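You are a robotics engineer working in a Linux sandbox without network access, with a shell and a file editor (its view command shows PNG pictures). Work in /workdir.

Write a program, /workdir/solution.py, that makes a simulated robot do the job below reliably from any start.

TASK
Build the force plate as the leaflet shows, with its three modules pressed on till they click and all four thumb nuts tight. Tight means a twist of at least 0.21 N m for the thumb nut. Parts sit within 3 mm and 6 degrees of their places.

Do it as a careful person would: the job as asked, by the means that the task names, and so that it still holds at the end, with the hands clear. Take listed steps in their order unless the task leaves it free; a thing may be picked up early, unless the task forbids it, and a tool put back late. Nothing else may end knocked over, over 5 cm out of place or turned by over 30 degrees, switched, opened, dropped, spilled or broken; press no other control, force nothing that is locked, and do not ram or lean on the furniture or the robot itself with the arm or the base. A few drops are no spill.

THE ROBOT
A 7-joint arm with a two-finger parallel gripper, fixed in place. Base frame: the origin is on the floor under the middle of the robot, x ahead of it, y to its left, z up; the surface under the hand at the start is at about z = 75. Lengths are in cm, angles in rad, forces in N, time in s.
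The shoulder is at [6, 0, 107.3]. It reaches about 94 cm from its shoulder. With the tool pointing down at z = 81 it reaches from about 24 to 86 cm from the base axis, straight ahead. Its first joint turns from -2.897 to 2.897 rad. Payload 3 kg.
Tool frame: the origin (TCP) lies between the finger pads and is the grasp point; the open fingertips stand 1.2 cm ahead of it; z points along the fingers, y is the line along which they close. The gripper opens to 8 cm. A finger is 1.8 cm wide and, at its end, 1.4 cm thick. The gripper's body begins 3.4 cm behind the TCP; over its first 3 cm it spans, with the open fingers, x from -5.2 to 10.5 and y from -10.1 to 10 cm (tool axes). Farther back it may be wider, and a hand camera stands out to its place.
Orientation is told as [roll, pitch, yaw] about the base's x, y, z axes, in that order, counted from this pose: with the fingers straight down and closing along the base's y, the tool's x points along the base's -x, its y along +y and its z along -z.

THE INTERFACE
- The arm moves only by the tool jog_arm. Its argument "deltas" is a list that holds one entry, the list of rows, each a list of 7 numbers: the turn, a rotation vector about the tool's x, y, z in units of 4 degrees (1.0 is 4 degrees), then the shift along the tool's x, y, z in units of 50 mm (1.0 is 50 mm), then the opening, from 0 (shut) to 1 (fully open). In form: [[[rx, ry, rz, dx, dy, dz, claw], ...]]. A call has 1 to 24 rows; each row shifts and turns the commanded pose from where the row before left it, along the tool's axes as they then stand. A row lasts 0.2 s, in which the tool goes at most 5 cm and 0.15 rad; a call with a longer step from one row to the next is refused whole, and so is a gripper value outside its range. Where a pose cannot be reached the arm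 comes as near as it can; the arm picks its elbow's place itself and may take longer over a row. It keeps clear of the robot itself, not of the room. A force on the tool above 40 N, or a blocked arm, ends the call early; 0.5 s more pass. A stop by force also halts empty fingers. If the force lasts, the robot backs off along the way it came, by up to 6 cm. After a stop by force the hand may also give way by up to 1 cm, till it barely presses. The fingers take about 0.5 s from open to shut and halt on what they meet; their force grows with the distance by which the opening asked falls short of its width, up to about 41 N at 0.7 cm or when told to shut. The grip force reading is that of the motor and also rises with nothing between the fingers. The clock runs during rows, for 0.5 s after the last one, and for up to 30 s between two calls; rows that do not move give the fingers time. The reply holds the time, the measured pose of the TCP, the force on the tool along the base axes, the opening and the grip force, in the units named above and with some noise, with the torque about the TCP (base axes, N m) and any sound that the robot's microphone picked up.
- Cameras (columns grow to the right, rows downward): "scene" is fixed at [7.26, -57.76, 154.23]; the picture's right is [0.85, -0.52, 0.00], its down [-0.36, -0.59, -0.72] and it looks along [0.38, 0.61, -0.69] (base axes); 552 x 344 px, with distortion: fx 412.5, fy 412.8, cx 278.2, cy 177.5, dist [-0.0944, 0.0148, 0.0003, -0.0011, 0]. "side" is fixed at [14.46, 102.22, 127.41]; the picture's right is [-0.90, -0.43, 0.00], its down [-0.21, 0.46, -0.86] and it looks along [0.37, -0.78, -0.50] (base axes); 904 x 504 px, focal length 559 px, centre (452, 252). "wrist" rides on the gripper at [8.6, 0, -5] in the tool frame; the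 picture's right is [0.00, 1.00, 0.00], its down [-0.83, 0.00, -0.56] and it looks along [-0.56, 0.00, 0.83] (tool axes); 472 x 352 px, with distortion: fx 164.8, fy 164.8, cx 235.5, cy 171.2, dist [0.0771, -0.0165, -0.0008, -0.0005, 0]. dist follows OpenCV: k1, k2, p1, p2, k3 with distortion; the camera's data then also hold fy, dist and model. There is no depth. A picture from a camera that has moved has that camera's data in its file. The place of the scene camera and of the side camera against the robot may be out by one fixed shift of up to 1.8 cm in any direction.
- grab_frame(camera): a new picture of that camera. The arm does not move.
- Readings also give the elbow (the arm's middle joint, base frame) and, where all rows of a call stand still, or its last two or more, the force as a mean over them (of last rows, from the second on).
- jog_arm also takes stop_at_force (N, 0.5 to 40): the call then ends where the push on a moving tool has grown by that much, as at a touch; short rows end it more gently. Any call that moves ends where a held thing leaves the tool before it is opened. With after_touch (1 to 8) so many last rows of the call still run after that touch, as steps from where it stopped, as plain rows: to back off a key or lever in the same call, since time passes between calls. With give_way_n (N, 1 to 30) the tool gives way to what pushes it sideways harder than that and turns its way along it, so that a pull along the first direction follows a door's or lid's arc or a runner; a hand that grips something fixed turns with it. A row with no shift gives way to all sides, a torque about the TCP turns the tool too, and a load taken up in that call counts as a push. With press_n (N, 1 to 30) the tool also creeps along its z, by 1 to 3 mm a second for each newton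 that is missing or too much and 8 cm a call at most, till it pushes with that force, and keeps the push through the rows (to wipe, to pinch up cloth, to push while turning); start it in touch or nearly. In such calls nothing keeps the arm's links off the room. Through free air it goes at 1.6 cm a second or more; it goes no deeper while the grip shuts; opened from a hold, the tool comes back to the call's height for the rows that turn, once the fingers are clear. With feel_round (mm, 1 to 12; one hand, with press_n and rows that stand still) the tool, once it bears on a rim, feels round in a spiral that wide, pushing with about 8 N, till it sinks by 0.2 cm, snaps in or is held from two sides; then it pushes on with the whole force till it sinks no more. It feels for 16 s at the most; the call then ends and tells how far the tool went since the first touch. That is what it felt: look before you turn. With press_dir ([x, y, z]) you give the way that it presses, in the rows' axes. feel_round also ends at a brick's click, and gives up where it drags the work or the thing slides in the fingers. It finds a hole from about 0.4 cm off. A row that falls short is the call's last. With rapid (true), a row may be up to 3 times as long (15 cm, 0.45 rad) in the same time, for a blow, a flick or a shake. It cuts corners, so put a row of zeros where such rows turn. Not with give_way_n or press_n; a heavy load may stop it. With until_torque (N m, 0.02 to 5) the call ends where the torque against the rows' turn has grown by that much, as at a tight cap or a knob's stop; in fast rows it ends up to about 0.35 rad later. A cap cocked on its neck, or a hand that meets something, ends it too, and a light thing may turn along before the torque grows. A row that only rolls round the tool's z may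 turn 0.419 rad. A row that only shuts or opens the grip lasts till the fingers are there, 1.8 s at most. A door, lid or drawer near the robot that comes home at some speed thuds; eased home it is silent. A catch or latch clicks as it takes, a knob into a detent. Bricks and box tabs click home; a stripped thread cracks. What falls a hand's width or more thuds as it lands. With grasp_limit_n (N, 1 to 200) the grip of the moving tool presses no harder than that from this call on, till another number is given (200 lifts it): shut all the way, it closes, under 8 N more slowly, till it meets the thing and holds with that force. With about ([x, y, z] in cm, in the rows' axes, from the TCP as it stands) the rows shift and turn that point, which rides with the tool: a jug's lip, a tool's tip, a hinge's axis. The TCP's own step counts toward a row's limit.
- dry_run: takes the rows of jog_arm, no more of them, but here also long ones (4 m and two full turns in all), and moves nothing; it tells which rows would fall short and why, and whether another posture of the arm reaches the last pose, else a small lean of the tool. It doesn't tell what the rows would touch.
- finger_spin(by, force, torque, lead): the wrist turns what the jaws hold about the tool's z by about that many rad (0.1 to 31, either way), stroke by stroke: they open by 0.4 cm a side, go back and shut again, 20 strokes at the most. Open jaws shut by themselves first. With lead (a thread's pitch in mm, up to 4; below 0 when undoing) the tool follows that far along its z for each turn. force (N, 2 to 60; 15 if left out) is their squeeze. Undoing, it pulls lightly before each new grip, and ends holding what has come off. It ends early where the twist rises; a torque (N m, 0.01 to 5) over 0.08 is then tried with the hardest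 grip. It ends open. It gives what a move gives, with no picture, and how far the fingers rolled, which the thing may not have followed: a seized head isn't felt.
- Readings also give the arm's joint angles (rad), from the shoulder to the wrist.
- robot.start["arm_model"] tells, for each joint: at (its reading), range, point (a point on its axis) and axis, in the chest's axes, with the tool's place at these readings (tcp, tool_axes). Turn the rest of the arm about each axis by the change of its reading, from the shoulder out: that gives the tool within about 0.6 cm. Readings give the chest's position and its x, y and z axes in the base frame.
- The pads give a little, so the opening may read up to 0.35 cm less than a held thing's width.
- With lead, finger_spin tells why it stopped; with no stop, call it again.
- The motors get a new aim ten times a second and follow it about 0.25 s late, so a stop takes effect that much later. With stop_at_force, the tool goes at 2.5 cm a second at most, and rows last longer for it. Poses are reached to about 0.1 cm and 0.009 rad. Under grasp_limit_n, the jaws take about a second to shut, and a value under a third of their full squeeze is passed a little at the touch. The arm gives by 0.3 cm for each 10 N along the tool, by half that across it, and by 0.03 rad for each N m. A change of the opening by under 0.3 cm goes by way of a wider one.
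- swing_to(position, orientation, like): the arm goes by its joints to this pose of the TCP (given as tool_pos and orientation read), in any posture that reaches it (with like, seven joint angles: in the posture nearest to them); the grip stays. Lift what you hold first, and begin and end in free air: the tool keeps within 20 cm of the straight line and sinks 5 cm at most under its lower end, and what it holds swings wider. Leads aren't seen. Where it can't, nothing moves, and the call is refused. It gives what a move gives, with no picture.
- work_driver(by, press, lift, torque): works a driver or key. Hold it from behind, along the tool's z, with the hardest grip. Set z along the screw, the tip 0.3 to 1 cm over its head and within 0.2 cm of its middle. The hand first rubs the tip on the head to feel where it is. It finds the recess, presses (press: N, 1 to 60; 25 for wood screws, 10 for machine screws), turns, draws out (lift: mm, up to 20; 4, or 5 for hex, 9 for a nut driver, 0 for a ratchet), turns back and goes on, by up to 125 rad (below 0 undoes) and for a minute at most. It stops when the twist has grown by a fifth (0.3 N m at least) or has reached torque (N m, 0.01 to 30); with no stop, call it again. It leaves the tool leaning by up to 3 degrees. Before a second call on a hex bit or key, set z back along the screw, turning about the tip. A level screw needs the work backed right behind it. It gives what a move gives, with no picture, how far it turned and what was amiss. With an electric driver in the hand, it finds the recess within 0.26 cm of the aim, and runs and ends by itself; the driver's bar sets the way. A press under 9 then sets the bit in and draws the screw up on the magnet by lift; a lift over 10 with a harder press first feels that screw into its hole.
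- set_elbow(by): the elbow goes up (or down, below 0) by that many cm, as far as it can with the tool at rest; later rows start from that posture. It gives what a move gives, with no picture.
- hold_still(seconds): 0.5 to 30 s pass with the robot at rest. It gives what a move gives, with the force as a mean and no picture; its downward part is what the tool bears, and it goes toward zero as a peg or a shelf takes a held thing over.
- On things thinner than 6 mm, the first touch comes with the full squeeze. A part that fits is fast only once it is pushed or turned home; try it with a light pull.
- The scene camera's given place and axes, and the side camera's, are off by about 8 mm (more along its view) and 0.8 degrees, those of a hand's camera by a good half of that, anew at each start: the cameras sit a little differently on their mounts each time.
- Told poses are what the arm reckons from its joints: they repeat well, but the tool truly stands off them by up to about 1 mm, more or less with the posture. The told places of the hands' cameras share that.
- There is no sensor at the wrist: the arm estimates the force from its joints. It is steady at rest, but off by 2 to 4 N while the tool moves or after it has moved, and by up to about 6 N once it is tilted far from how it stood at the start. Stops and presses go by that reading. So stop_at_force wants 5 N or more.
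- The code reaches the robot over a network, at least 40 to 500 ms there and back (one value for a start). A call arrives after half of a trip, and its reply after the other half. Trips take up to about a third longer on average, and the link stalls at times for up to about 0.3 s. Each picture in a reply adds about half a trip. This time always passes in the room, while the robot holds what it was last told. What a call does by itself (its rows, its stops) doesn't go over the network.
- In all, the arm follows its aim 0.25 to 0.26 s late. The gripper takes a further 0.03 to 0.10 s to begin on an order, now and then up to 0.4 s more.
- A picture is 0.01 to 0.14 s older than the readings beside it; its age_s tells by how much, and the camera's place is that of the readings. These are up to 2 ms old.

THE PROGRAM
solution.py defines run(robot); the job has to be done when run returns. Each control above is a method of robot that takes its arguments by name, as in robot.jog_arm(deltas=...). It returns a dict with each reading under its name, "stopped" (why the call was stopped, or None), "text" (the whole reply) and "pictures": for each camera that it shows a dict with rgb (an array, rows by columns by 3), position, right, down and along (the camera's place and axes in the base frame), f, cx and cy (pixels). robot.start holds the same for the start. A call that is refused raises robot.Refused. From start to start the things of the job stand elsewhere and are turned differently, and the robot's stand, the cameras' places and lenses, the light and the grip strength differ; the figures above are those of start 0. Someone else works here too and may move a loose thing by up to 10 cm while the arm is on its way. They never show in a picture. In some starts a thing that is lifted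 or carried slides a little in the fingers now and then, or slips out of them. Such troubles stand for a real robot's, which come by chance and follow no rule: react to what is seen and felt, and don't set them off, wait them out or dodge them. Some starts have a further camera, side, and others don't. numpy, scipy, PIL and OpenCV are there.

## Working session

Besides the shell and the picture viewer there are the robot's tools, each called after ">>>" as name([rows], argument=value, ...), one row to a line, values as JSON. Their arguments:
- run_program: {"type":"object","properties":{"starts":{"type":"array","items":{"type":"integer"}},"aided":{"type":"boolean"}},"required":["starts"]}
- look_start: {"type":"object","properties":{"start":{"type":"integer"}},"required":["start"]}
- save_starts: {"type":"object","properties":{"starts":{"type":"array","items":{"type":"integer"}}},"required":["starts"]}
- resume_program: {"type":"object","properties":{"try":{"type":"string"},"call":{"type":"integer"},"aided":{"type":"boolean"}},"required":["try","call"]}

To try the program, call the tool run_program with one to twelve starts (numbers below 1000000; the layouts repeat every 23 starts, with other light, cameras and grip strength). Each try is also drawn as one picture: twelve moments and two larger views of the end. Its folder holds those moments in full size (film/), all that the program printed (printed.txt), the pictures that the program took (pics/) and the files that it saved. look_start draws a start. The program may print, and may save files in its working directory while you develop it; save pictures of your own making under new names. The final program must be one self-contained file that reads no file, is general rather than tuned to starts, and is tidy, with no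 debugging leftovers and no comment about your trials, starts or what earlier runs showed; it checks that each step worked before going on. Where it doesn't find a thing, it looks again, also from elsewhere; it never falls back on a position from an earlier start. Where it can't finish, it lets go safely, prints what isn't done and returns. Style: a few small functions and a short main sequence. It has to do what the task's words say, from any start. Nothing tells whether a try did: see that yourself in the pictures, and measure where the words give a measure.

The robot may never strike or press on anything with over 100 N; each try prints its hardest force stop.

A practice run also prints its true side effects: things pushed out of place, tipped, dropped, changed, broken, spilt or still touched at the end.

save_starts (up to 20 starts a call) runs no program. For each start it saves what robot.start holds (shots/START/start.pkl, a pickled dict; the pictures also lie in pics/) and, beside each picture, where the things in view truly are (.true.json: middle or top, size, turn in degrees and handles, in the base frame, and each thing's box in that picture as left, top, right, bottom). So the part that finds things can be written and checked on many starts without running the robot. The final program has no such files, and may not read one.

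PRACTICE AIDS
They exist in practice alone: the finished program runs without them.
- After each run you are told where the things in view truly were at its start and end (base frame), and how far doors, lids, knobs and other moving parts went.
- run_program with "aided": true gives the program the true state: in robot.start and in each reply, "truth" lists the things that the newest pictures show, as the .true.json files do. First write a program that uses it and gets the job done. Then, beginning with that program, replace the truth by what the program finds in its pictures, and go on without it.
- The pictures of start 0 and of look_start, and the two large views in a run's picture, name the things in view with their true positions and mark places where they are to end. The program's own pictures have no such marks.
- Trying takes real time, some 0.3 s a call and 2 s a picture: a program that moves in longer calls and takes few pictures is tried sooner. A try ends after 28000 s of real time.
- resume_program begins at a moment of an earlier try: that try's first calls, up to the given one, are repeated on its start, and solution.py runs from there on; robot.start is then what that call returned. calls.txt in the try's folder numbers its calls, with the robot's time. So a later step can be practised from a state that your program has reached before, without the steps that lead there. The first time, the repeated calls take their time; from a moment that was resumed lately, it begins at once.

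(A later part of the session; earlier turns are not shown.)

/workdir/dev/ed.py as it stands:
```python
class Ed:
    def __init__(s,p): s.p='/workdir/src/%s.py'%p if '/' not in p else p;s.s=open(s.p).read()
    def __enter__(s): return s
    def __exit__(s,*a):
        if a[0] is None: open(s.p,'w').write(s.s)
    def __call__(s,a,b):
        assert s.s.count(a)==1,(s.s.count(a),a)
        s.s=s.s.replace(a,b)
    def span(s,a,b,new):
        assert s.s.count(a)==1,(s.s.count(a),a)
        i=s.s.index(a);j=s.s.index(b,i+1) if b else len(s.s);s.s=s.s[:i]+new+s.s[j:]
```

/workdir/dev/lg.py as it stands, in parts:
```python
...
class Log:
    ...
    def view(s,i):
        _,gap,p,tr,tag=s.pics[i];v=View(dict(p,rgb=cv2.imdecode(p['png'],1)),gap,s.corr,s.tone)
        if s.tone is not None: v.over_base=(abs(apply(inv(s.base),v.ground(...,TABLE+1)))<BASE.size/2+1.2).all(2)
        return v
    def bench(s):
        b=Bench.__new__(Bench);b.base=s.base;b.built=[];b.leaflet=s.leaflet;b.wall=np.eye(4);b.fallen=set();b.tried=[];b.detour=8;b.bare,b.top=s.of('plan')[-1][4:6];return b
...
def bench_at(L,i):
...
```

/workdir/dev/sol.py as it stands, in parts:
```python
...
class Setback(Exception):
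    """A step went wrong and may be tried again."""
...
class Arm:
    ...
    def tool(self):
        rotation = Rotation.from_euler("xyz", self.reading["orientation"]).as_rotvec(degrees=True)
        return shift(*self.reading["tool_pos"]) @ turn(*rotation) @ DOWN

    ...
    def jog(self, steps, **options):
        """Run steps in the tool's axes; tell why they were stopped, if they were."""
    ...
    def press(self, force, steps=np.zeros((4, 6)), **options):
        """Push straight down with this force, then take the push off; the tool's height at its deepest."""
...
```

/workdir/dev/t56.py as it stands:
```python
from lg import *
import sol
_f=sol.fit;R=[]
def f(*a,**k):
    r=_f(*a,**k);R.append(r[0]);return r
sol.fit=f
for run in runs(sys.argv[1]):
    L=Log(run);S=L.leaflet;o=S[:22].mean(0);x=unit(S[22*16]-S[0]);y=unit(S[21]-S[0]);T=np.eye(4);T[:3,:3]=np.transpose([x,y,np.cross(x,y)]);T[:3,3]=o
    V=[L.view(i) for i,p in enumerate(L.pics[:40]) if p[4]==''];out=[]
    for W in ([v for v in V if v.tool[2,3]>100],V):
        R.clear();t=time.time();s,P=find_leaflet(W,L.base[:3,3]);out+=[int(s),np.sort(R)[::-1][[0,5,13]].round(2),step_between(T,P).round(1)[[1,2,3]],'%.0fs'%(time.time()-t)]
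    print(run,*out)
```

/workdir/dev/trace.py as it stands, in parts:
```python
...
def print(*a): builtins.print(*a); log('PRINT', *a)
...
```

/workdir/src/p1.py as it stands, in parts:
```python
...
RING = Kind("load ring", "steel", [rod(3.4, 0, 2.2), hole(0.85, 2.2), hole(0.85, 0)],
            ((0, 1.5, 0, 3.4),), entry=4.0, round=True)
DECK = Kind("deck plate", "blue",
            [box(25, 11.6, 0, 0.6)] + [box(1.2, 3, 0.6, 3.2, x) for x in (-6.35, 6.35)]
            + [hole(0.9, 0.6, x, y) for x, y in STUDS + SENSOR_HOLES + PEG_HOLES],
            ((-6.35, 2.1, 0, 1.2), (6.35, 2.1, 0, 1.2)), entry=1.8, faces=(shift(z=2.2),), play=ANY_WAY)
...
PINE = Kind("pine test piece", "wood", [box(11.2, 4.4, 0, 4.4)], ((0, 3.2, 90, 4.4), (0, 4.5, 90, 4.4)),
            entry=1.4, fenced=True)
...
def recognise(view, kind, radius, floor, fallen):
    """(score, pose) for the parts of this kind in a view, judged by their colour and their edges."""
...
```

View /tmp/a.png

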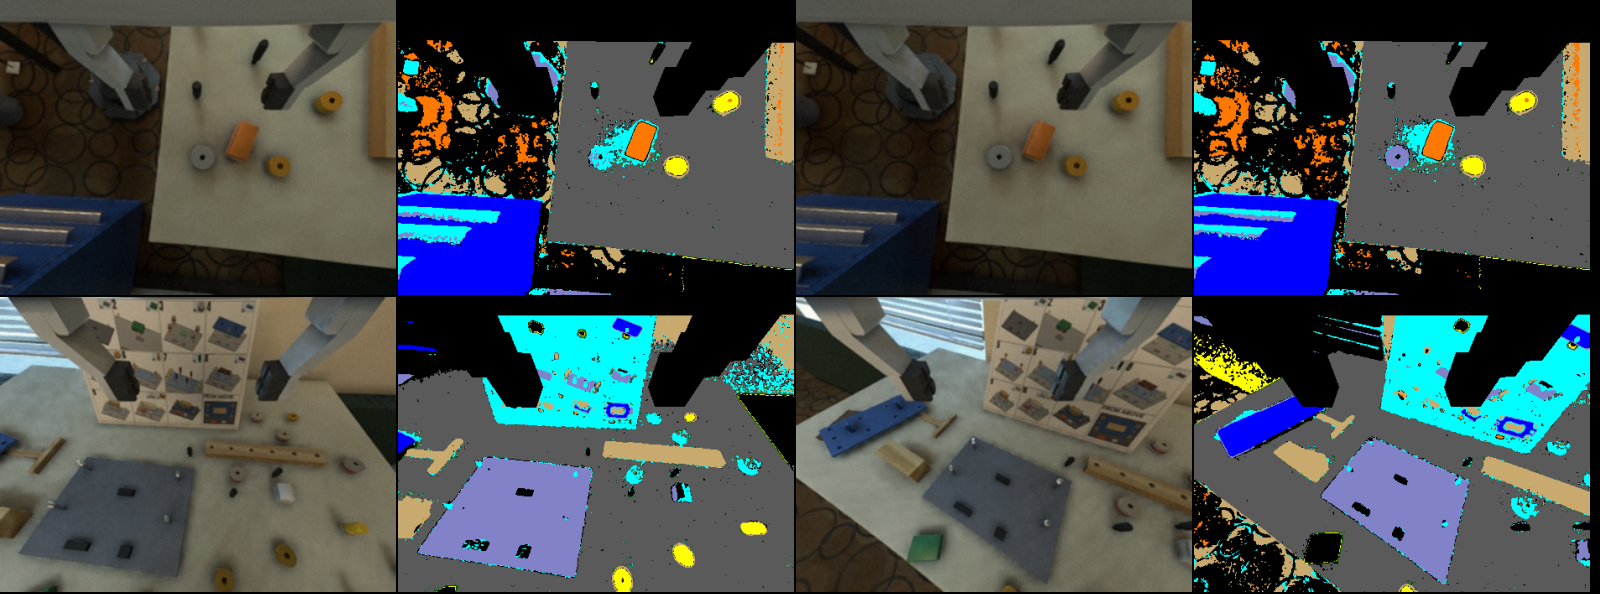

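```bash
cd /workdir/dev; cat > t64.py <<'EOF'
from lg import *
L=Log('033_start97')
for i in range(20,110):
    if i>=len(L.pics):break
    v=L.view(i);b=bench_at(L,i)
    f=recognise(v,RING,25,b.floor,False)
    print(i,L.pics[i][4],v.camera[:3,3].round(0),[(round(float(s),2),p[:2,3].round(0).tolist()) for s,p in f if s>.15])
EOF
python t64.py | cut -c1-200 | head -50; sed -n '/^def overlap/,/^def spot/p' ../src/p1.py; sed -n '/    def examine/,/    def clutter/p' ../src/p3.py
```

```text
20 amplifier module [56. 46. 88.] []
21 amplifier module [56. 46. 89.] [(0.2, [41.0, 56.0])]
22 load ring [74. 18. 97.] [(0.86, [75.0, 19.0]), (0.69, [71.0, 5.0]), (0.65, [91.0, 13.0])]
23 load ring [70. 12. 86.] [(0.73, [75.0, 19.0]), (0.28, [63.0, 34.0])]
24 load ring [67. 14. 86.] [(0.66, [75.0, 19.0]), (0.24, [64.0, 34.0]), (0.18, [92.0, 13.0]), (0.16, [71.0, 11.0])]
25 load ring [43. 47. 90.] [(0.17, [40.0, 59.0])]
26 load ring [43. 47. 89.] [(0.35, [41.0, 56.0])]
27 load ring [92. 12. 97.] [(0.8, [91.0, 13.0])]
28 load ring [94. 12. 91.] [(0.89, [91.0, 13.0])]
29 load ring [50. 61. 94.] []
30 load ring [50. 61. 93.] [(0.47, [47.0, 62.0])]
31 load ring [41. 29. 97.] [(0.82, [40.0, 30.0])]
32 load ring [35. 23. 86.] [(0.79, [40.0, 30.0])]
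33 load ring [55. 32. 90.] []
34 load ring [55. 32. 88.] [(0.66, [56.0, 41.0])]
35 load ring [65. 44. 97.] [(0.73, [56.0, 41.0])]
36 load ring [66. 45. 97.] [(0.69, [56.0, 41.0])]
37 scan [ 19.  56. 100.] []
38 scan [ 39.  47. 100.] [(0.51, [41.0, 56.0]), (0.46, [56.0, 41.0]), (0.17, [47.0, 62.0])]
39 scan [ 54.  31. 100.] [(0.48, [56.0, 41.0]), (0.17, [42.0, 47.0])]
40 scan [ 63.  11. 100.] [(0.6, [71.0, 5.0])]
41 scan [ 84.   7. 100.] [(0.77, [71.0, 5.0])]
42 scan [ 79.  28. 100.] [(0.72, [71.0, 5.0])]
43 scan [ 68.  47. 100.] [(0.15, [58.0, 40.0])]
44 scan [ 53.  62. 100.] [(0.61, [47.0, 62.0]), (0.56, [41.0, 56.0]), (0.28, [56.0, 41.0])]
45 scan [ 34.  73. 100.] [(0.18, [47.0, 62.0])]
46 scan [ 12.  78. 100.] []
47 load ring [71.  4. 97.] [(0.72, [71.0, 5.0])]
48 load ring [43. 46. 97.] [(0.67, [41.0, 56.0]), (0.38, [47.0, 62.0]), (0.18, [56.0, 41.0])]
49 scan [  9.  58. 100.] []
50 scan [ 30.  53. 100.] [(0.21, [41.0, 56.0]), (0.19, [47.0, 62.0])]
51 scan [ 48.  40. 100.] [(0.66, [41.0, 56.0]), (0.41, [47.0, 62.0]), (0.21, [56.0, 41.0])]
52 scan [ 60.  22. 100.] [(0.57, [71.0, 5.0]), (0.38, [56.0, 41.0])]
53 scan [ 82.  17. 100.] [(0.73, [71.0, 5.0])]
54 scan [ 74.  38. 100.] [(0.68, [56.0, 41.0]), (0.16, [84.0, 60.0])]
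55 scan [ 61.  55. 100.] [(0.63, [47.0, 62.0]), (0.22, [56.0, 41.0])]
56 scan [ 44.  68. 100.] [(0.19, [47.0, 62.0]), (0.18, [41.0, 56.0])]
57 scan [ 23.  76. 100.] []
58 scan [  1.  78. 100.] []
59 load ring [72.  4. 97.] [(0.68, [71.0, 5.0]), (0.18, [66.0, -15.0])]
60 load ring [80. -3. 97.] [(0.62, [71.0, 5.0])]
61 load ring [53. 62. 97.] [(0.71, [47.0, 62.0]), (0.65, [41.0, 56.0]), (0.16, [56.0, 41.0])]
62 load ring [63. 66. 97.] [(0.56, [47.0, 62.0])]
63 load ring [43. 48. 97.] [(0.67, [41.0, 56.0]), (0.23, [47.0, 62.0])]
64 load ring [53. 52. 97.] [(0.66, [47.0, 62.0]), (0.63, [41.0, 56.0]), (0.19, [56.0, 41.0])]
65 load ring [65. 33. 97.] [(0.41, [56.0, 41.0])]
66 load ring [76. 33. 97.] []
67 load ring [59. 43. 92.] [(0.33, [56.0, 41.0])]
68 load ring [53. 29. 92.] [(0.75, [56.0, 41.0])]
69 load ring [70. 22. 92.] []
def overlap(view, kind, pose):
    """From 0 to 1: how well the part's outline matches a patch of its colour."""
    if (apply(inv(view.camera) @ pose, kind.hull)[:, 2] < 2).any():
        return 0.0
    outline = view.outline(kind.hull, pose)
    area = cv2.contourArea(outline)
    rim = int(np.clip(0.3 * area ** 0.5, 2, 12))
    low, high = np.int32(np.clip([outline.min(0) - rim, outline.max(0) + rim + 2], 0, view.size))
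    if (high <= low).any():
        return 0.0
    zone = np.zeros((high - low)[::-1], np.uint8)
    spokes = outline - (outline.min(0) + outline.max(0)) / 2
    polygon = np.int32((outline - 0.5 * spokes / norm(spokes, axis=1, keepdims=True) - low) * 16)
    cv2.polylines(zone, [polygon], True, 4, 2 * rim, shift=4)
    cv2.fillConvexPoly(zone, polygon, 8, shift=4)
    zone += view.label(kind.colour)[low[1]:high[1], low[0]:high[0]]
    _, around, inside = np.bincount(zone.ravel(), minlength=12).reshape(3, 4)
    match = inside[3] / (max(inside[1:].sum(), 0.6 * area) + around[3] + 1)
    return match * min(1.0, around[2] / (0.4 * around[1:].sum() + 1))


def climb(score, pose, kind, play=None):
    """Shift and turn a part, in ever smaller steps, while its score rises: (score, pose)."""
    stride = np.r_[[kind.size.max() / 6] * 3, 8, 8, 8] * (np.array(play or kind.play) > 1)
    if kind.round and abs(pose[2, 2]) > 0.9:
        stride[5] = 0
    steps = [sign * step for step in np.diag(stride) if step.any() for sign in (1, -1)]
    best = score(pose)
    for scale in 0.5 ** np.arange(6 if kind.size.max() > 20 else 4):
        improved = True
        while improved:
            improved = False
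            for step in steps:
                trial = kind.moved(pose, nudge(step * scale))
                value = score(trial)
                if value > best:
                    best, pose, improved = value, trial, True
    return best, pose


def spot(view, kind, radius=80, floor=lambda point: TABLE, fallen=False):
    def examine(self, kind, hint, rejected):
        """Look for a part round this point: (view from straight above it, pose), or None."""
        def promise(score, pose):
            middle = apply(pose, kind.middle)
            return score - 0.01 * norm((middle - point)[:2]) + 0.4 * (score > 0.45 and self.floor(middle) > TABLE)

        def candidates(view):
            return [(score, pose) for score, pose in (self.identify(view, kind, 18) if view else [])
                    if score > 0.2 and all(norm((apply(pose, kind.middle) - other)[:2]) > 2 for other in rejected)]

        point, twist = hint, None
        for _ in range(5):
            view = self.look_at(point, twist)
            found = candidates(view)
            if view and not found and kind in self.fallen:
                found = candidates(self.look_at(point, oblique=True))
            if not found:
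                return None
            score, pose = max(found, key=lambda item: promise(*item))
            aim, point = point, apply(pose, kind.middle)
            if norm((point - aim)[:2]) > 3:
                if all(norm((apply(place, kind.middle) - aim)[:2]) > 3 for _, place in found):
                    rejected.append(aim)
                continue
            if kind in self.fallen:
                height = 20 if kind in (DECK, PINE) else 17
                views = [self.look_at(point, side, height, oblique=True) for side in np.linspace(*TWISTS, 4)]
                views = [view, *filter(None, views)]
                score, pose = study(views, kind, pose, self.floor(point))
                score *= score > np.mean([self.rivalry(side, kind, [pose]) for side in views])
            if score > (0.2 if kind in self.fallen else 0.45):
                return view, pose
            if kind in self.fallen or twist is not None:
                rejected.append(point)
                if norm((point - hint)[:2]) < 3:
                    return None
                point = hint
            twist = self.arm.other_twist
        return None

    def find(self, kind):
        """Try the likely places, then look the table over anew, at last for a part that lies any way."""
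        for offset in (None, 0.0, 0.5, 0.25):
            if offset:
                self.fallen.add(kind)
            if offset is not None:
                self.scan(offset)
            hints, rejected = self.places_to_look(kind), []
            while hints:
                if found := self.examine(kind, hints.pop(0), rejected):
                    return found
        raise Missing(f"no {kind.name} was found")

    def clutter(self, view, kind, pose):
```

```bash
cd /workdir/runs; sed -n 1036,1060p 033_start100/out.txt | cut -c1-200; echo; for r in 033_start*; do echo $r $(grep -c "'press_n': 28" $r/out.txt) $(grep "snap" $r/out.txt | grep -o "{'\(press_n\|stop_at_force\)': [0-9]*" | tr -d "{'" | tr '\n' ' '); done; cd ../dev; python t56.py 033; rm -f /tmp/a.png
```

```text
 #754 3  1181.1 [37.84, 24.11, 79.58] [0.0, 0.002, -0.03] F [-2.0, -0.2, -1.1] T [-0.21, -0.05, 0.12] g 5.16 31.7 q [-0.3, 2.7, 0.3, 0.2, 0.5]   (4.1s)
 #755 4 {'stop_at_force': 7} 1182.4 [37.87, 24.06, 79.18] [0.0, 0.002, -0.03] F [-0.9, 1.2, -1.3] T [-0.31, -0.03, 0.1] g 5.16 31.6 q [-0.2, 2.7, 0.3, 0.2, 0.4] stopped in row 3: FORCE  (3.7s)
  short 0.73
 #756 4 {'press_n': 9} 1183.8 [37.91, 24.1, 79.15] [0.003, 0.0, -0.03] F [-1.4, -0.5, 8.7] T [-0.28, -0.13, 0.02] g 5.16 31.9 q [-0.2, 2.7, 0.3, 0.2, 0.4]   (4.2s)
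 #757 1  1184.6 [37.89, 24.14, 79.13] [0.002, 0.0, -0.03] F [-0.3, 0.0, 1.9] T [-0.01, -0.1, 0.05] g 5.16 32.0 q [-0.2, 2.7, 0.3, 0.2, 0.4]   (2.5s)
 #758 4 {'press_n': 10, 'feel_round': 4} 1189.4 [38.14, 24.15, 78.61] [-0.012, 0.012, -0.021] F [-0.8, -0.9, 0.9] T [0.06, 0.0, -0.1] g 5.16 32.2 q [-0.2, 2.7, 0.3, 0.2, 0.4] stopped in row 4: it sank
 #759 4 {'press_n': 24} 1190.8 [38.09, 24.13, 78.41] [-0.004, 0.009, -0.021] F [-6.3, -3.5, 22.4] T [-0.01, 0.04, -0.05] g 5.16 32.0 q [-0.2, 2.7, 0.3, 0.2, 0.4]   (4.9s)
 #760 1  1191.6 [38.09, 24.13, 78.42] [-0.004, 0.01, -0.021] F [-2.5, -0.6, 2.0] T [0.13, -0.02, 0.0] g 5.16 32.1 q [-0.2, 2.7, 0.3, 0.2, 0.4]   (3.2s)
WORKED battery module -0.04 [-0.28, 0.0, 0.03, 0.24, 0.57, -0.48]
 #761 1  1193.3 [38.09, 24.13, 78.42] [-0.004, 0.009, -0.021] F [-2.0, 0.6, -1.1] T [-0.08, -0.1, 0.07] g 6.06 0.0 q [-0.2, 2.7, 0.3, 0.2, 0.4]   (3.2s)
 #762 3  1194.5 [38.1, 24.15, 83.34] [-0.01, 0.014, -0.021] F [-1.7, 1.6, -2.0] T [-0.29, 0.0, -0.03] g 6.06 0.0 q [-0.4, 2.7, 0.1, 0.3, 0.6]   (0.8s)
 #763 PIC 138 (0.9s)
HOST base [0.83] [-0.01, 0.02, -0.01, 0.0, 0.01, -0.09]
PROUD battery module 0.04 [0.85, 0.97]
PRESS_HOME 18 battery module t 1194.5 real 1689 call 763
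 #764 dry  (0.4s)
 #765 6  1197.0 [37.87, 24.22, 82.3] [-0.004, 0.002, 0.23] F [-0.7, 3.7, -1.1] T [-0.48, 0.12, 0.0] g 0.0 25.1 q [-0.3, 2.7, 0.2, 0.3, 0.3]   (1.2s)
 #766 4 {'stop_at_force': 7} 1198.6 [37.88, 24.22, 80.69] [-0.004, 0.002, 0.23] F [0.1, 0.1, -1.9] T [-0.1, -0.1, 0.02] g 0.0 25.4 q [-0.3, 2.7, 0.2, 0.3, 0.3] stopped in row 4: FORCE  (2.0s)
  short 0.29
 #767 4 {'press_n': 28} 1200.0 [37.65, 24.22, 80.46] [0.0, 0.003, 0.232] F [-12.4, -1.9, 29.6] T [-0.33, 0.26, -0.11] g 0.0 24.8 q [-0.3, 2.7, 0.2, 0.2, 0.2]  {'heard': 'snap'} (3.1s)
 #768 1  1200.9 [37.77, 24.22, 80.46] [0.0, 0.003, 0.232] F [0.0, -1.8, 2.1] T [-0.01, 0.14, -0.1] g 0.0 0.0 q [-0.3, 2.7, 0.2, 0.2, 0.2] stopped in row 1: the force on the tool passed its limit at 40
 #769 3  1202.1 [37.75, 24.18, 85.43] [-0.002, 0.003, 0.234] F [-1.1, 0.0, 0.3] T [-0.05, -0.01, -0.21] g 0.0 0.1 q [-0.4, 2.7, 0.0, 0.4, 0.4]   (1.8s)
 #770 1  1203.3 [37.76, 24.18, 85.42] [-0.002, 0.005, 0.232] F [-1.3, -0.6, 0.6] T [-0.14, 0.06, 0.0] g 8.01 0.0 q [-0.4, 2.7, 0.0, 0.4, 0.4]   (0.7s)
 #771 PIC 139 (0.9s)
HOST base [0.81] [0.0, 0.03, 0.0, -0.0, 0.01, 0.02]

033_start100 1 press_n: 28 press_n: 24
033_start101 0 press_n: 24 press_n: 24 press_n: 10
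033_start102 0 press_n: 24 press_n: 24 press_n: 24
033_start103 1 press_n: 9 press_n: 28 press_n: 24
033_start104 0 press_n: 24 press_n: 24 press_n: 24
033_start105 2 press_n: 24 press_n: 28 stop_at_force: 7
033_start106 0 press_n: 24 press_n: 24
033_start107 1 press_n: 10 press_n: 28 press_n: 24
033_start108 1 press_n: 24 press_n: 28 press_n: 24
033_start97 0 press_n: 24 press_n: 24 press_n: 24
033_start98 1 press_n: 24 press_n: 28 press_n: 24
033_start99 0 press_n: 10 press_n: 24 press_n: 24
033_start97 17759 [0.8  0.68 0.62] [-0.   0.2 -0.4] 2s 35473 [0.79 0.79 0.67] [-0.8  0.6  4.1] 3s
033_start98 35951 [0.99 0.99 0.83] [0. 0. 0.] 3s 40651 [0.99 0.99 0.85] [-0.  0.  0.] 4s
033_start99 46122 [0.99 0.99 0.99] [-0. -0.  0.] 3s 67138 [0.99 0.99 0.77] [ 0. -0.  0.] 3s
033_start100 38933 [0.99 0.99 0.67] [ 0.  0. -0.] 2s 43009 [0.99 0.99 0.74] [ 0.  0. -0.] 3s
033_start101 45346 [0.96 0.96 0.74] [0. 0. 0.] 3s 53323 [0.96 0.96 0.73] [-0. -0. -0.] 4s
033_start102 36288 [0.99 0.99 0.87] [ 0.   0.  -0.1] 3s 43700 [0.99 0.99 0.83] [ 0.1 -0.  -0.4] 4s
033_start103 41819 [0.99 0.99 0.86] [-0.  0. -0.] 3s 45214 [0.99 0.98 0.89] [-0.  -0.   0.2] 4s
033_start104 27922 [0.99 0.99 0.99] [-0.  0.  0.] 2s 40695 [0.99 0.99 0.88] [ 0. -0. -0.] 4s
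033_start105 40683 [0.99 0.99 0.81] [-0.  0.  0.] 3s 62368 [0.99 0.99 0.87] [-0.  0.  0.] 4s
033_start106 35336 [0.99 0.99 0.97] [-0. -0.  0.] 3s 54063 [0.99 0.99 0.78] [-0.  -0.   0.2] 4s
033_start107 43187 [0.99 0.99 0.95] [-0. -0. -0.] 3s 56688 [0.99 0.99 0.79] [-0. -0. -0.] 3s
033_start108 31557 [0.99 0.99 0.79] [0. 0. 0.] 3s 32175 [0.99 0.99 0.78] [-0.  0.  0.] 3s
```

```bash
cd /workdir/runs; grep -n "snap" 033_start106/out.txt | cut -c1-220; for r in 02[3-5]_start* 03[12]_start*; do echo $r $(grep -c "'press_n': 28" $r/out.txt) n=$(grep -c "'heard': .*snap" $r/out.txt) $(grep "'heard': .*snap" $r/out.txt | grep -o "{'\(press_n\|stop_at_force\)': [0-9]*" | tr -d "{'a-z_:" | tr '\n' ' '); done | paste - - -
```

```text
104: #89 4 {'press_n': 24} 132.9 [38.38, 52.11, 77.65] [0.002, 0.002, 0.817] F [-5.9, -6.5, 22.8] T [-0.28, -0.09, 0.05] g 4.94 40.9 q [0.1, 1.9, -0.1, 0.5, 0.3]  {'heard': 'snap'} (2.0s)
969: #670 1  1279.2 [47.7, 55.9, 78.37] [0.0, 0.011, -2.325] F [-2.0, -1.7, 9.2] T [-0.23, -0.03, 0.12] g 5.15 40.8 q [-0.0, 1.6, 0.0, 0.7, -3.0]  {'heard': 'snap'} (4.6s)
1009: #695 4 {'press_n': 24} 1327.5 [41.61, 61.74, 78.07] [0.004, 0.005, -2.323] F [-6.3, -9.5, 23.1] T [-0.11, 0.19, 0.23] g 3.34 40.7 q [0.1, 1.5, -0.1, 0.8, -2.8]  {'heard': 'snap'} (6.0s)
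023_start51 0 n=3 20 20 20	023_start52 0 n=3 10 20 20	023_start53 1 n=3 20 28 20
023_start54 1 n=3 20 28 10	023_start58 0 n=3 20 10 20	023_start61 1 n=3 10 28 10
023_start62 1 n=3 10 28 20	023_start63 1 n=3 10 7 20	023_start65 0 n=3 20 10 20
023_start70 1 n=3 20 28 20	023_start72 0 n=3 10 20 20	023_start73 2 n=3 28 28 20
024_start23 0 n=1 24	025_start29 0 n=2 10 24	025_start31 1 n=3 24 7 24
025_start74 0 n=3 24 24 24	025_start75 2 n=2 10 28	025_start76 0 n=2 24 24
025_start77 0 n=3 24 10 24	025_start78 0 n=3 24 10 9	025_start79 0 n=2 24 24
025_start80 0 n=3 24 24 24	025_start81 1 n=3 24 7 24	025_start82 0 n=1 24
025_start83 1 n=2 24 28	031_start84 0 n=1 24	032_start85 1 n=3 24 28 24
032_start86 0 n=3 24 24 10	032_start87 1 n=3 24 24 7	032_start88 0 n=3 24 24 24
032_start89 0 n=3 24 24 24	032_start90 0 n=3 10 24 24	032_start91 0 n=3 24 24 24
032_start92 0 n=3 10 24 24	032_start93 1 n=3 24 28 10	032_start94 1 n=3 24 7 10
032_start95 1 n=3 24 28 24	032_start96 1 n=3 24 28 24	
```

```bash
cd /workdir; cat > /tmp/e.py <<'EOF'
from ed import Ed
with Ed('p2') as e:
    e('''        """Push straight down with this force, then take the push off; the tool's height at its deepest."""
        self.jog(steps, press_n=force, press_dir=(-self.tool[2, :3]).tolist(), **options)
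        deepest = self.tool
        if not self.reading["stopped"]:
''','''        """Push straight down with this force, then ease the push off; the tool's height at its deepest."""
        self.jog(steps, press_n=force, press_dir=(-self.tool[2, :3]).tolist(), **options)
        deepest = self.tool
        if not self.reading["stopped"]:
            if force > 10:
                return self.press(8)
''')
with Ed('p4') as e:
    e('''        arm.press(28 if step.kind.clicks else 10)
''','''        for force in (28, 34) if step.kind.clicks else (10,):
            if "snap" not in arm.sounds:
                arm.press(force)
''')
    e('''    if height > (0.6 if kind.clicks and "snap" in bench.arm.sounds else 0.4 if kind in (DECK, PINE) else 0.25):
        raise Setback("it stands proud of its seat" if height < np.inf else "it is not seen in its place")
''','''    if height > (0.6 if kind.clicks else 0.4 if kind in (DECK, PINE) else 0.25):
        raise Setback("it stands proud of its seat" if height < np.inf else "it is not seen in its place")
    if kind.clicks and "snap" not in bench.arm.sounds:
        raise Setback("it has not clicked")
''')
EOF
cd dev; PYTHONPATH=. python /tmp/e.py; bash build.sh trace skip; sed -n '/^class Bench/,/    def identify/p' ../src/p3.py
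```

```text
1630 dev/sol.py
class Bench:
    """What is known of the table and the things on it, and the ways to move and look about."""

    def __init__(self, robot):
        self.robot, self.arm = robot, Arm(robot)
        self.correction, self.table_tone = np.eye(4), None
        self.bare = np.zeros(GRID.shape[:2], np.uint8)
        self.top = np.zeros(GRID.shape[:2], np.uint8)
        self.leaflet = np.zeros((0, 3))
        self.wall = np.eye(4)       # leads to a frame whose z is the distance from the wall behind the table
        self.base, self.base_lost = None, False
        self.home = None            # a pose high over the table and the reading there
        self.detour = DETOUR
        self.tried = []             # where the tool has already taken the part of this step
        self.unseen = []            # where it could not be seen from just above the grasp
        self.built = []             # the steps that are done
        self.fallen = set()         # the kinds of which a part may lie any way
        self.views, self.hints = [], {}

    def picture(self):
        picture = self.robot.grab_frame(camera="wrist")["pictures"]["wrist"]
        view = View(picture, self.arm.gap, self.correction, self.table_tone)
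        if self.base is not None:
            view.over_base = (abs(apply(inv(self.base), view.ground(..., TABLE + 1))) < BASE.size / 2 + 1.2).all(2)
        return view

    def place_of(self, step):
        return self.base @ HOSTS[step.host] @ step.seat

    def assembly(self):
        if self.base is None:
            return []
        return [(BASE, self.base)] + [(step.kind, self.place_of(step)) for step in self.built]

    def floor(self, point):
        """The height of the table, the base or the deck under this point."""
        return max([TABLE] + [apply(pose, kind.shape[0].corners)[0, 2] for kind, pose in self.assembly()
                              if kind in HOSTS and (abs(apply(inv(pose), point)) < kind.size / 2)[:2].all()])

    def inland(self, points):
        """How far the points are from the table's edge."""
        return cv2.distanceTransform(self.top, cv2.DIST_L2, 3)[cell(points)]

    def clearance(self, pose, boxes):
        """How far the boxes are from the leaflet and the wall."""
        return distances(self.leaflet, pose, boxes).min(initial=lows(self.wall @ pose, boxes).min())

    def pose_cost(self, tool, opening, solids):
        cost = strain(tool)
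        if cost >= BARRED:
            return cost
        boxes = hand_boxes(opening)
        room = min(self.clearance(tool, boxes) / 2 - 0.15,
                   distances(solids[solids[:, 2] > tool[2, 3] - 6], tool, boxes).min(initial=9),
                   lows(tool, boxes)[6:].min() - TABLE)
        return BARRED if room < 0.05 else cost + 6 * max(1 - room, 0) ** 3

    def solids(self):
        return np.vstack([np.zeros((0, 3))] + [surface(kind.shape, pose) for kind, pose in self.assembly()])

    def travel(self, goal, onward=()):
        """Go to the goal by a way that clears what stands tall; False if there is none. A load is carried low."""
        def bodies(tool):
            carried = [(tool @ load.held, load.kind.bounds)] if load else []
            return [(tool, hand_boxes(arm.gap if load else 8))] + carried

        def least_height(tool):
            return tool[2, 3] - min(headroom(*body, solids) for body in bodies(tool)) + (0.7 if load else 4)

        def room(tool):
            return min(self.clearance(*body) for body in bodies(tool))

        arm, load, solids = self.arm, self.arm.load, self.solids()
        needed = min(room(arm.tool) - 0.3, room(goal) - 0.3, 2.5)
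        farthest = max(to_polar(arm.tool)[1], to_polar(goal)[1])
        for widest in [farthest] + [radius for radius in (64, 54, 44) if radius < farthest]:
            poses = route(arm.tool, goal, widest)
            heights = maximum_filter1d([least_height(pose) for pose in poses], 3)
            poses = arched(poses, heights if load else np.maximum(heights, [pose[2, 3] for pose in poses]).clip(CRUISE))
            if all(room(pose) > needed for pose in poses) and arm.can_follow(poses + list(onward)):
                if arm.follow(poses, speed=11 if load else 24):
                    raise Setback("the arm was stopped on its way")
                return True
        return False

    def straighten(self):
        """Take up the first posture again if the elbow has wandered to one side."""
        pose, reading = self.home
        if abs(self.arm.reading["joint angles"][2]) > 0.9 and self.travel(pose):
            with suppress(self.robot.Refused):
                self.arm.take_posture(reading)

    def note_bare(self, view):
        """Enter in the map where this view shows the table to be bare."""
        points = GRID.reshape(-1, 3)
        pixels = np.float32(view.pixels(points)).reshape(*self.bare.shape, 2)
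        bare, seen = (cv2.remap(cv2.medianBlur(np.uint8(mask), 3), pixels, None, cv2.INTER_NEAREST)
                      for mask in (view.shows("table"), view.open))
        rays = GRID - view.camera[:3, 3]
        seen = (seen > 0) & (norm(rays, axis=2) < -2.2 * rays[..., 2])
        self.bare[seen] = bare[seen]
        _, patches, sizes, _ = cv2.connectedComponentsWithStats(
            cv2.morphologyEx(self.bare, cv2.MORPH_OPEN, np.ones((3, 3))))
        if len(sizes) > 1:
            cells = np.argwhere(patches == 1 + sizes[1:, cv2.CC_STAT_AREA].argmax())
            cv2.fillConvexPoly(self.top, cv2.convexHull(np.int32(cells[:, ::-1])), 1)

    def look_at(self, point, twist=None, height=22.0, oblique=False):
        """A view of the point from above or from one side, with about this twist; None if out of reach."""
        twist, solids, options = self.arm.twist if twist is None else twist, self.solids(), []
        stances = product((0, 15), (12,)) if oblique else product((30, 15), (1, 7, 14))
        for (lean, back), yaw in product(stances, range(0, 360, 20)):
            tool = turn(z=yaw) @ shift(-back) @ DOWN @ turn(y=lean) @ shift(*-CAMERA[:3, 3])
            tool = shift(point[0], point[1], max(TABLE, point[2] - 4) + height) @ tool
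            detour = abs(to_polar(tool)[3] - twist) * (0.06 if oblique else 0.012)
            options.append((self.pose_cost(tool, 8, solids) + 0.3 * back - 0.03 * lean + detour, tool))
        self.arm.opening = 8.0
        self.straighten()
        for cost, tool in sorted(options, key=FIRST)[:12]:
            if cost < 20 and self.travel(tool):
                view = self.picture()
                self.note_bare(view)
                return view
        return None

    def sweep(self, radius):
        """Views from high over the near edge of the table, from its one end to the other."""
        eye, sight = (np.array(self.robot.start["pictures"]["scene"][key]) for key in ("position", "along"))
        middle, views = heading(eye + sight * (TABLE - eye[2]) / sight[2] - SHOULDER), []
        for azimuths in (np.arange(middle, 140, 22), np.arange(middle - 22, -140, -22)):
            for azimuth in azimuths:
                ahead = self.top[cell([from_polar(azimuth, reach, TABLE)[:3, 3] for reach in range(30, 90)])]
                if views and ahead.sum() < 10 or not self.travel(from_polar(azimuth, radius, TABLE + 27)):
                    break
                views.append(self.picture())
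                self.note_bare(views[-1])
                self.table_tone = views[0].table_tone
                self.home = self.home or (self.arm.tool, self.arm.reading)
        return views

    def survey(self):
        """Find the base and the leaflet, and learn how the camera sits."""
        for radius in (42, 50):
            views = self.sweep(radius)
            score, base = max((found for view in views for found in spot(view, BASE)),
                              key=FIRST, default=(0, None))
            if score > 0.6:
                break
        else:
            raise Setback("the base was not found")
        self.base = base
        self.place_leaflet(views)
        close = []
        for twist, side, lean in ((-80, 4, 0), (0, -4, 15), (90, 4, 0), (175, -4, 15)):
            yaw = to_polar(base)[0] + twist
            tool = shift(*base[:2, 3], CRUISE + 1) @ turn(z=yaw) @ shift(lean / 5 - 3, side) @ DOWN @ turn(y=lean)
            if self.pose_cost(tool, 8, self.solids()) < 5 and self.travel(tool):
                close.append(self.picture())
        showing = [view for view in close + views if overlap(view, BASE, base) > 0.6]
        self.correction, self.base = calibrate(showing, right_way_round(showing, base))
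        for view in views + close:
            view.correct(self.correction)
        self.place_leaflet(views)

    def place_leaflet(self, views):
        """Note points just in front of the sheet and on the sides of its stand, and the wall behind it."""
        score, pose = find_leaflet(views, self.base[:3, 3])
        if score > 5000:
            sheet = apply(pose, [(x, y, min(x / 8, 0.9)) for x, y in product(range(0, 33, 2), range(-21, 22, 2))])
            sides = sheet.reshape(17, 22, 3)[:, [0, -1]].reshape(-1, 3)
            stand = [sides - share * (sides - TABLE) * (0, 0, 1) for share in np.linspace(0, 1, 8)]
            self.leaflet = np.vstack([sheet] + stand)
            table = GRID[self.top > 0] * (1, 1, 0)
            across = unit(table[norm(table, axis=1) < norm(table, axis=1).min() + 7].mean(0))
            self.wall = shift(z=(sheet @ across).max() + 6) @ turn(y=90) @ turn(z=-heading(across))

    def scan(self, offset):
        """Look the whole table over from above."""
        self.views, self.hints = [], {}
        for radius, way in ((38, 1), (58, -1), (78, 1)):
            pitch = np.degrees(22 / radius)
            for azimuth in np.arange(offset * pitch - 140, 140, pitch)[::way]:
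                point = from_polar(azimuth, radius, TABLE)[:3, 3]
                if self.is_in_bounds(point):
                    self.views.append(self.look_at(point, height=25))
        self.views = [view for view in self.views if view]

    def is_in_bounds(self, point):
        """Whether the point is on the table, and neither under the leaflet nor at the wall."""
        raised = self.leaflet[self.leaflet[:, 2] > TABLE + 5]
        covered = norm((raised - point)[:, :2], axis=1).min(initial=9) < 1.1
        return self.top[cell(point)] and apply(self.wall, point)[2] > 0 and not covered

    def is_loose(self, view, kind, pose):
        """Whether a part seen at this pose can be one that is still to be built in."""
        middle = apply(pose, kind.middle)
        taken = [apply(place, other.middle) for other, place in self.assembly()
                 if other in (kind, LOOKALIKES.get(kind))]
        if kind is PEG:
            taken += list(surface(BASE.shape[1:4], self.base))
        sight = unit(middle - view.camera[:3, 3])
        near = any(norm(np.cross(point - middle, sight)) < 1.3 for point in taken)
        return self.is_in_bounds(middle) and not near

    def places_to_look(self, kind):
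        """Where the last scan showed something like this kind, likeliest first."""
        if kind not in self.hints:
            found = [item for view in self.views for item in self.identify(view, kind, 32)]
            self.hints[kind] = []
            for score, pose in sorted(found, key=FIRST, reverse=True):
                point = apply(pose, kind.middle)
                if score > 0.15 and all(norm(point - other) > 3 for other in self.hints[kind]):
                    self.hints[kind].append(point)
            del self.hints[kind][7:]
        return self.hints[kind]

    def rivalry(self, view, kind, poses, radius=18):
        """For each pose, how well the part that looks like this kind fits there."""
        other = LOOKALIKES.get(kind)
        rivals = recognise(view, other, radius, self.floor, False) if other and poses else []
        return [max((score for score, place in rivals if norm(apply(place, other.middle) - middle) < 2.5), default=0)
                for middle in (apply(pose, kind.middle) for pose in poses)]

    def identify(self, view, kind, radius):
```

```bash
cd /workdir; awk 'length>120{print FILENAME": "FNR": "length}' src/*.py; python -m pyflakes dev/sol.py 2>&1 | head; python -m pycodestyle --max-line-length=120 dev/sol.py 2>&1 | head; cat dev/skip.py; wc -l dev/trace.py
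```

```text
src/p2.py: 126: 123
python3.13: No module named pyflakes
python3.13: No module named pycodestyle

_mount = mount; _fails = []
def mount(bench, step):
    try: _mount(bench, step)
    except (Setback, Missing) as e:
        print('FAILED', len(bench.built), step.kind.name, e)
        _fails.append(step)
        if step.kind is DECK or len(_fails) > 3: raise Setback('too many failures')
        with suppress(Setback): put_back(bench)
66 dev/trace.py
```

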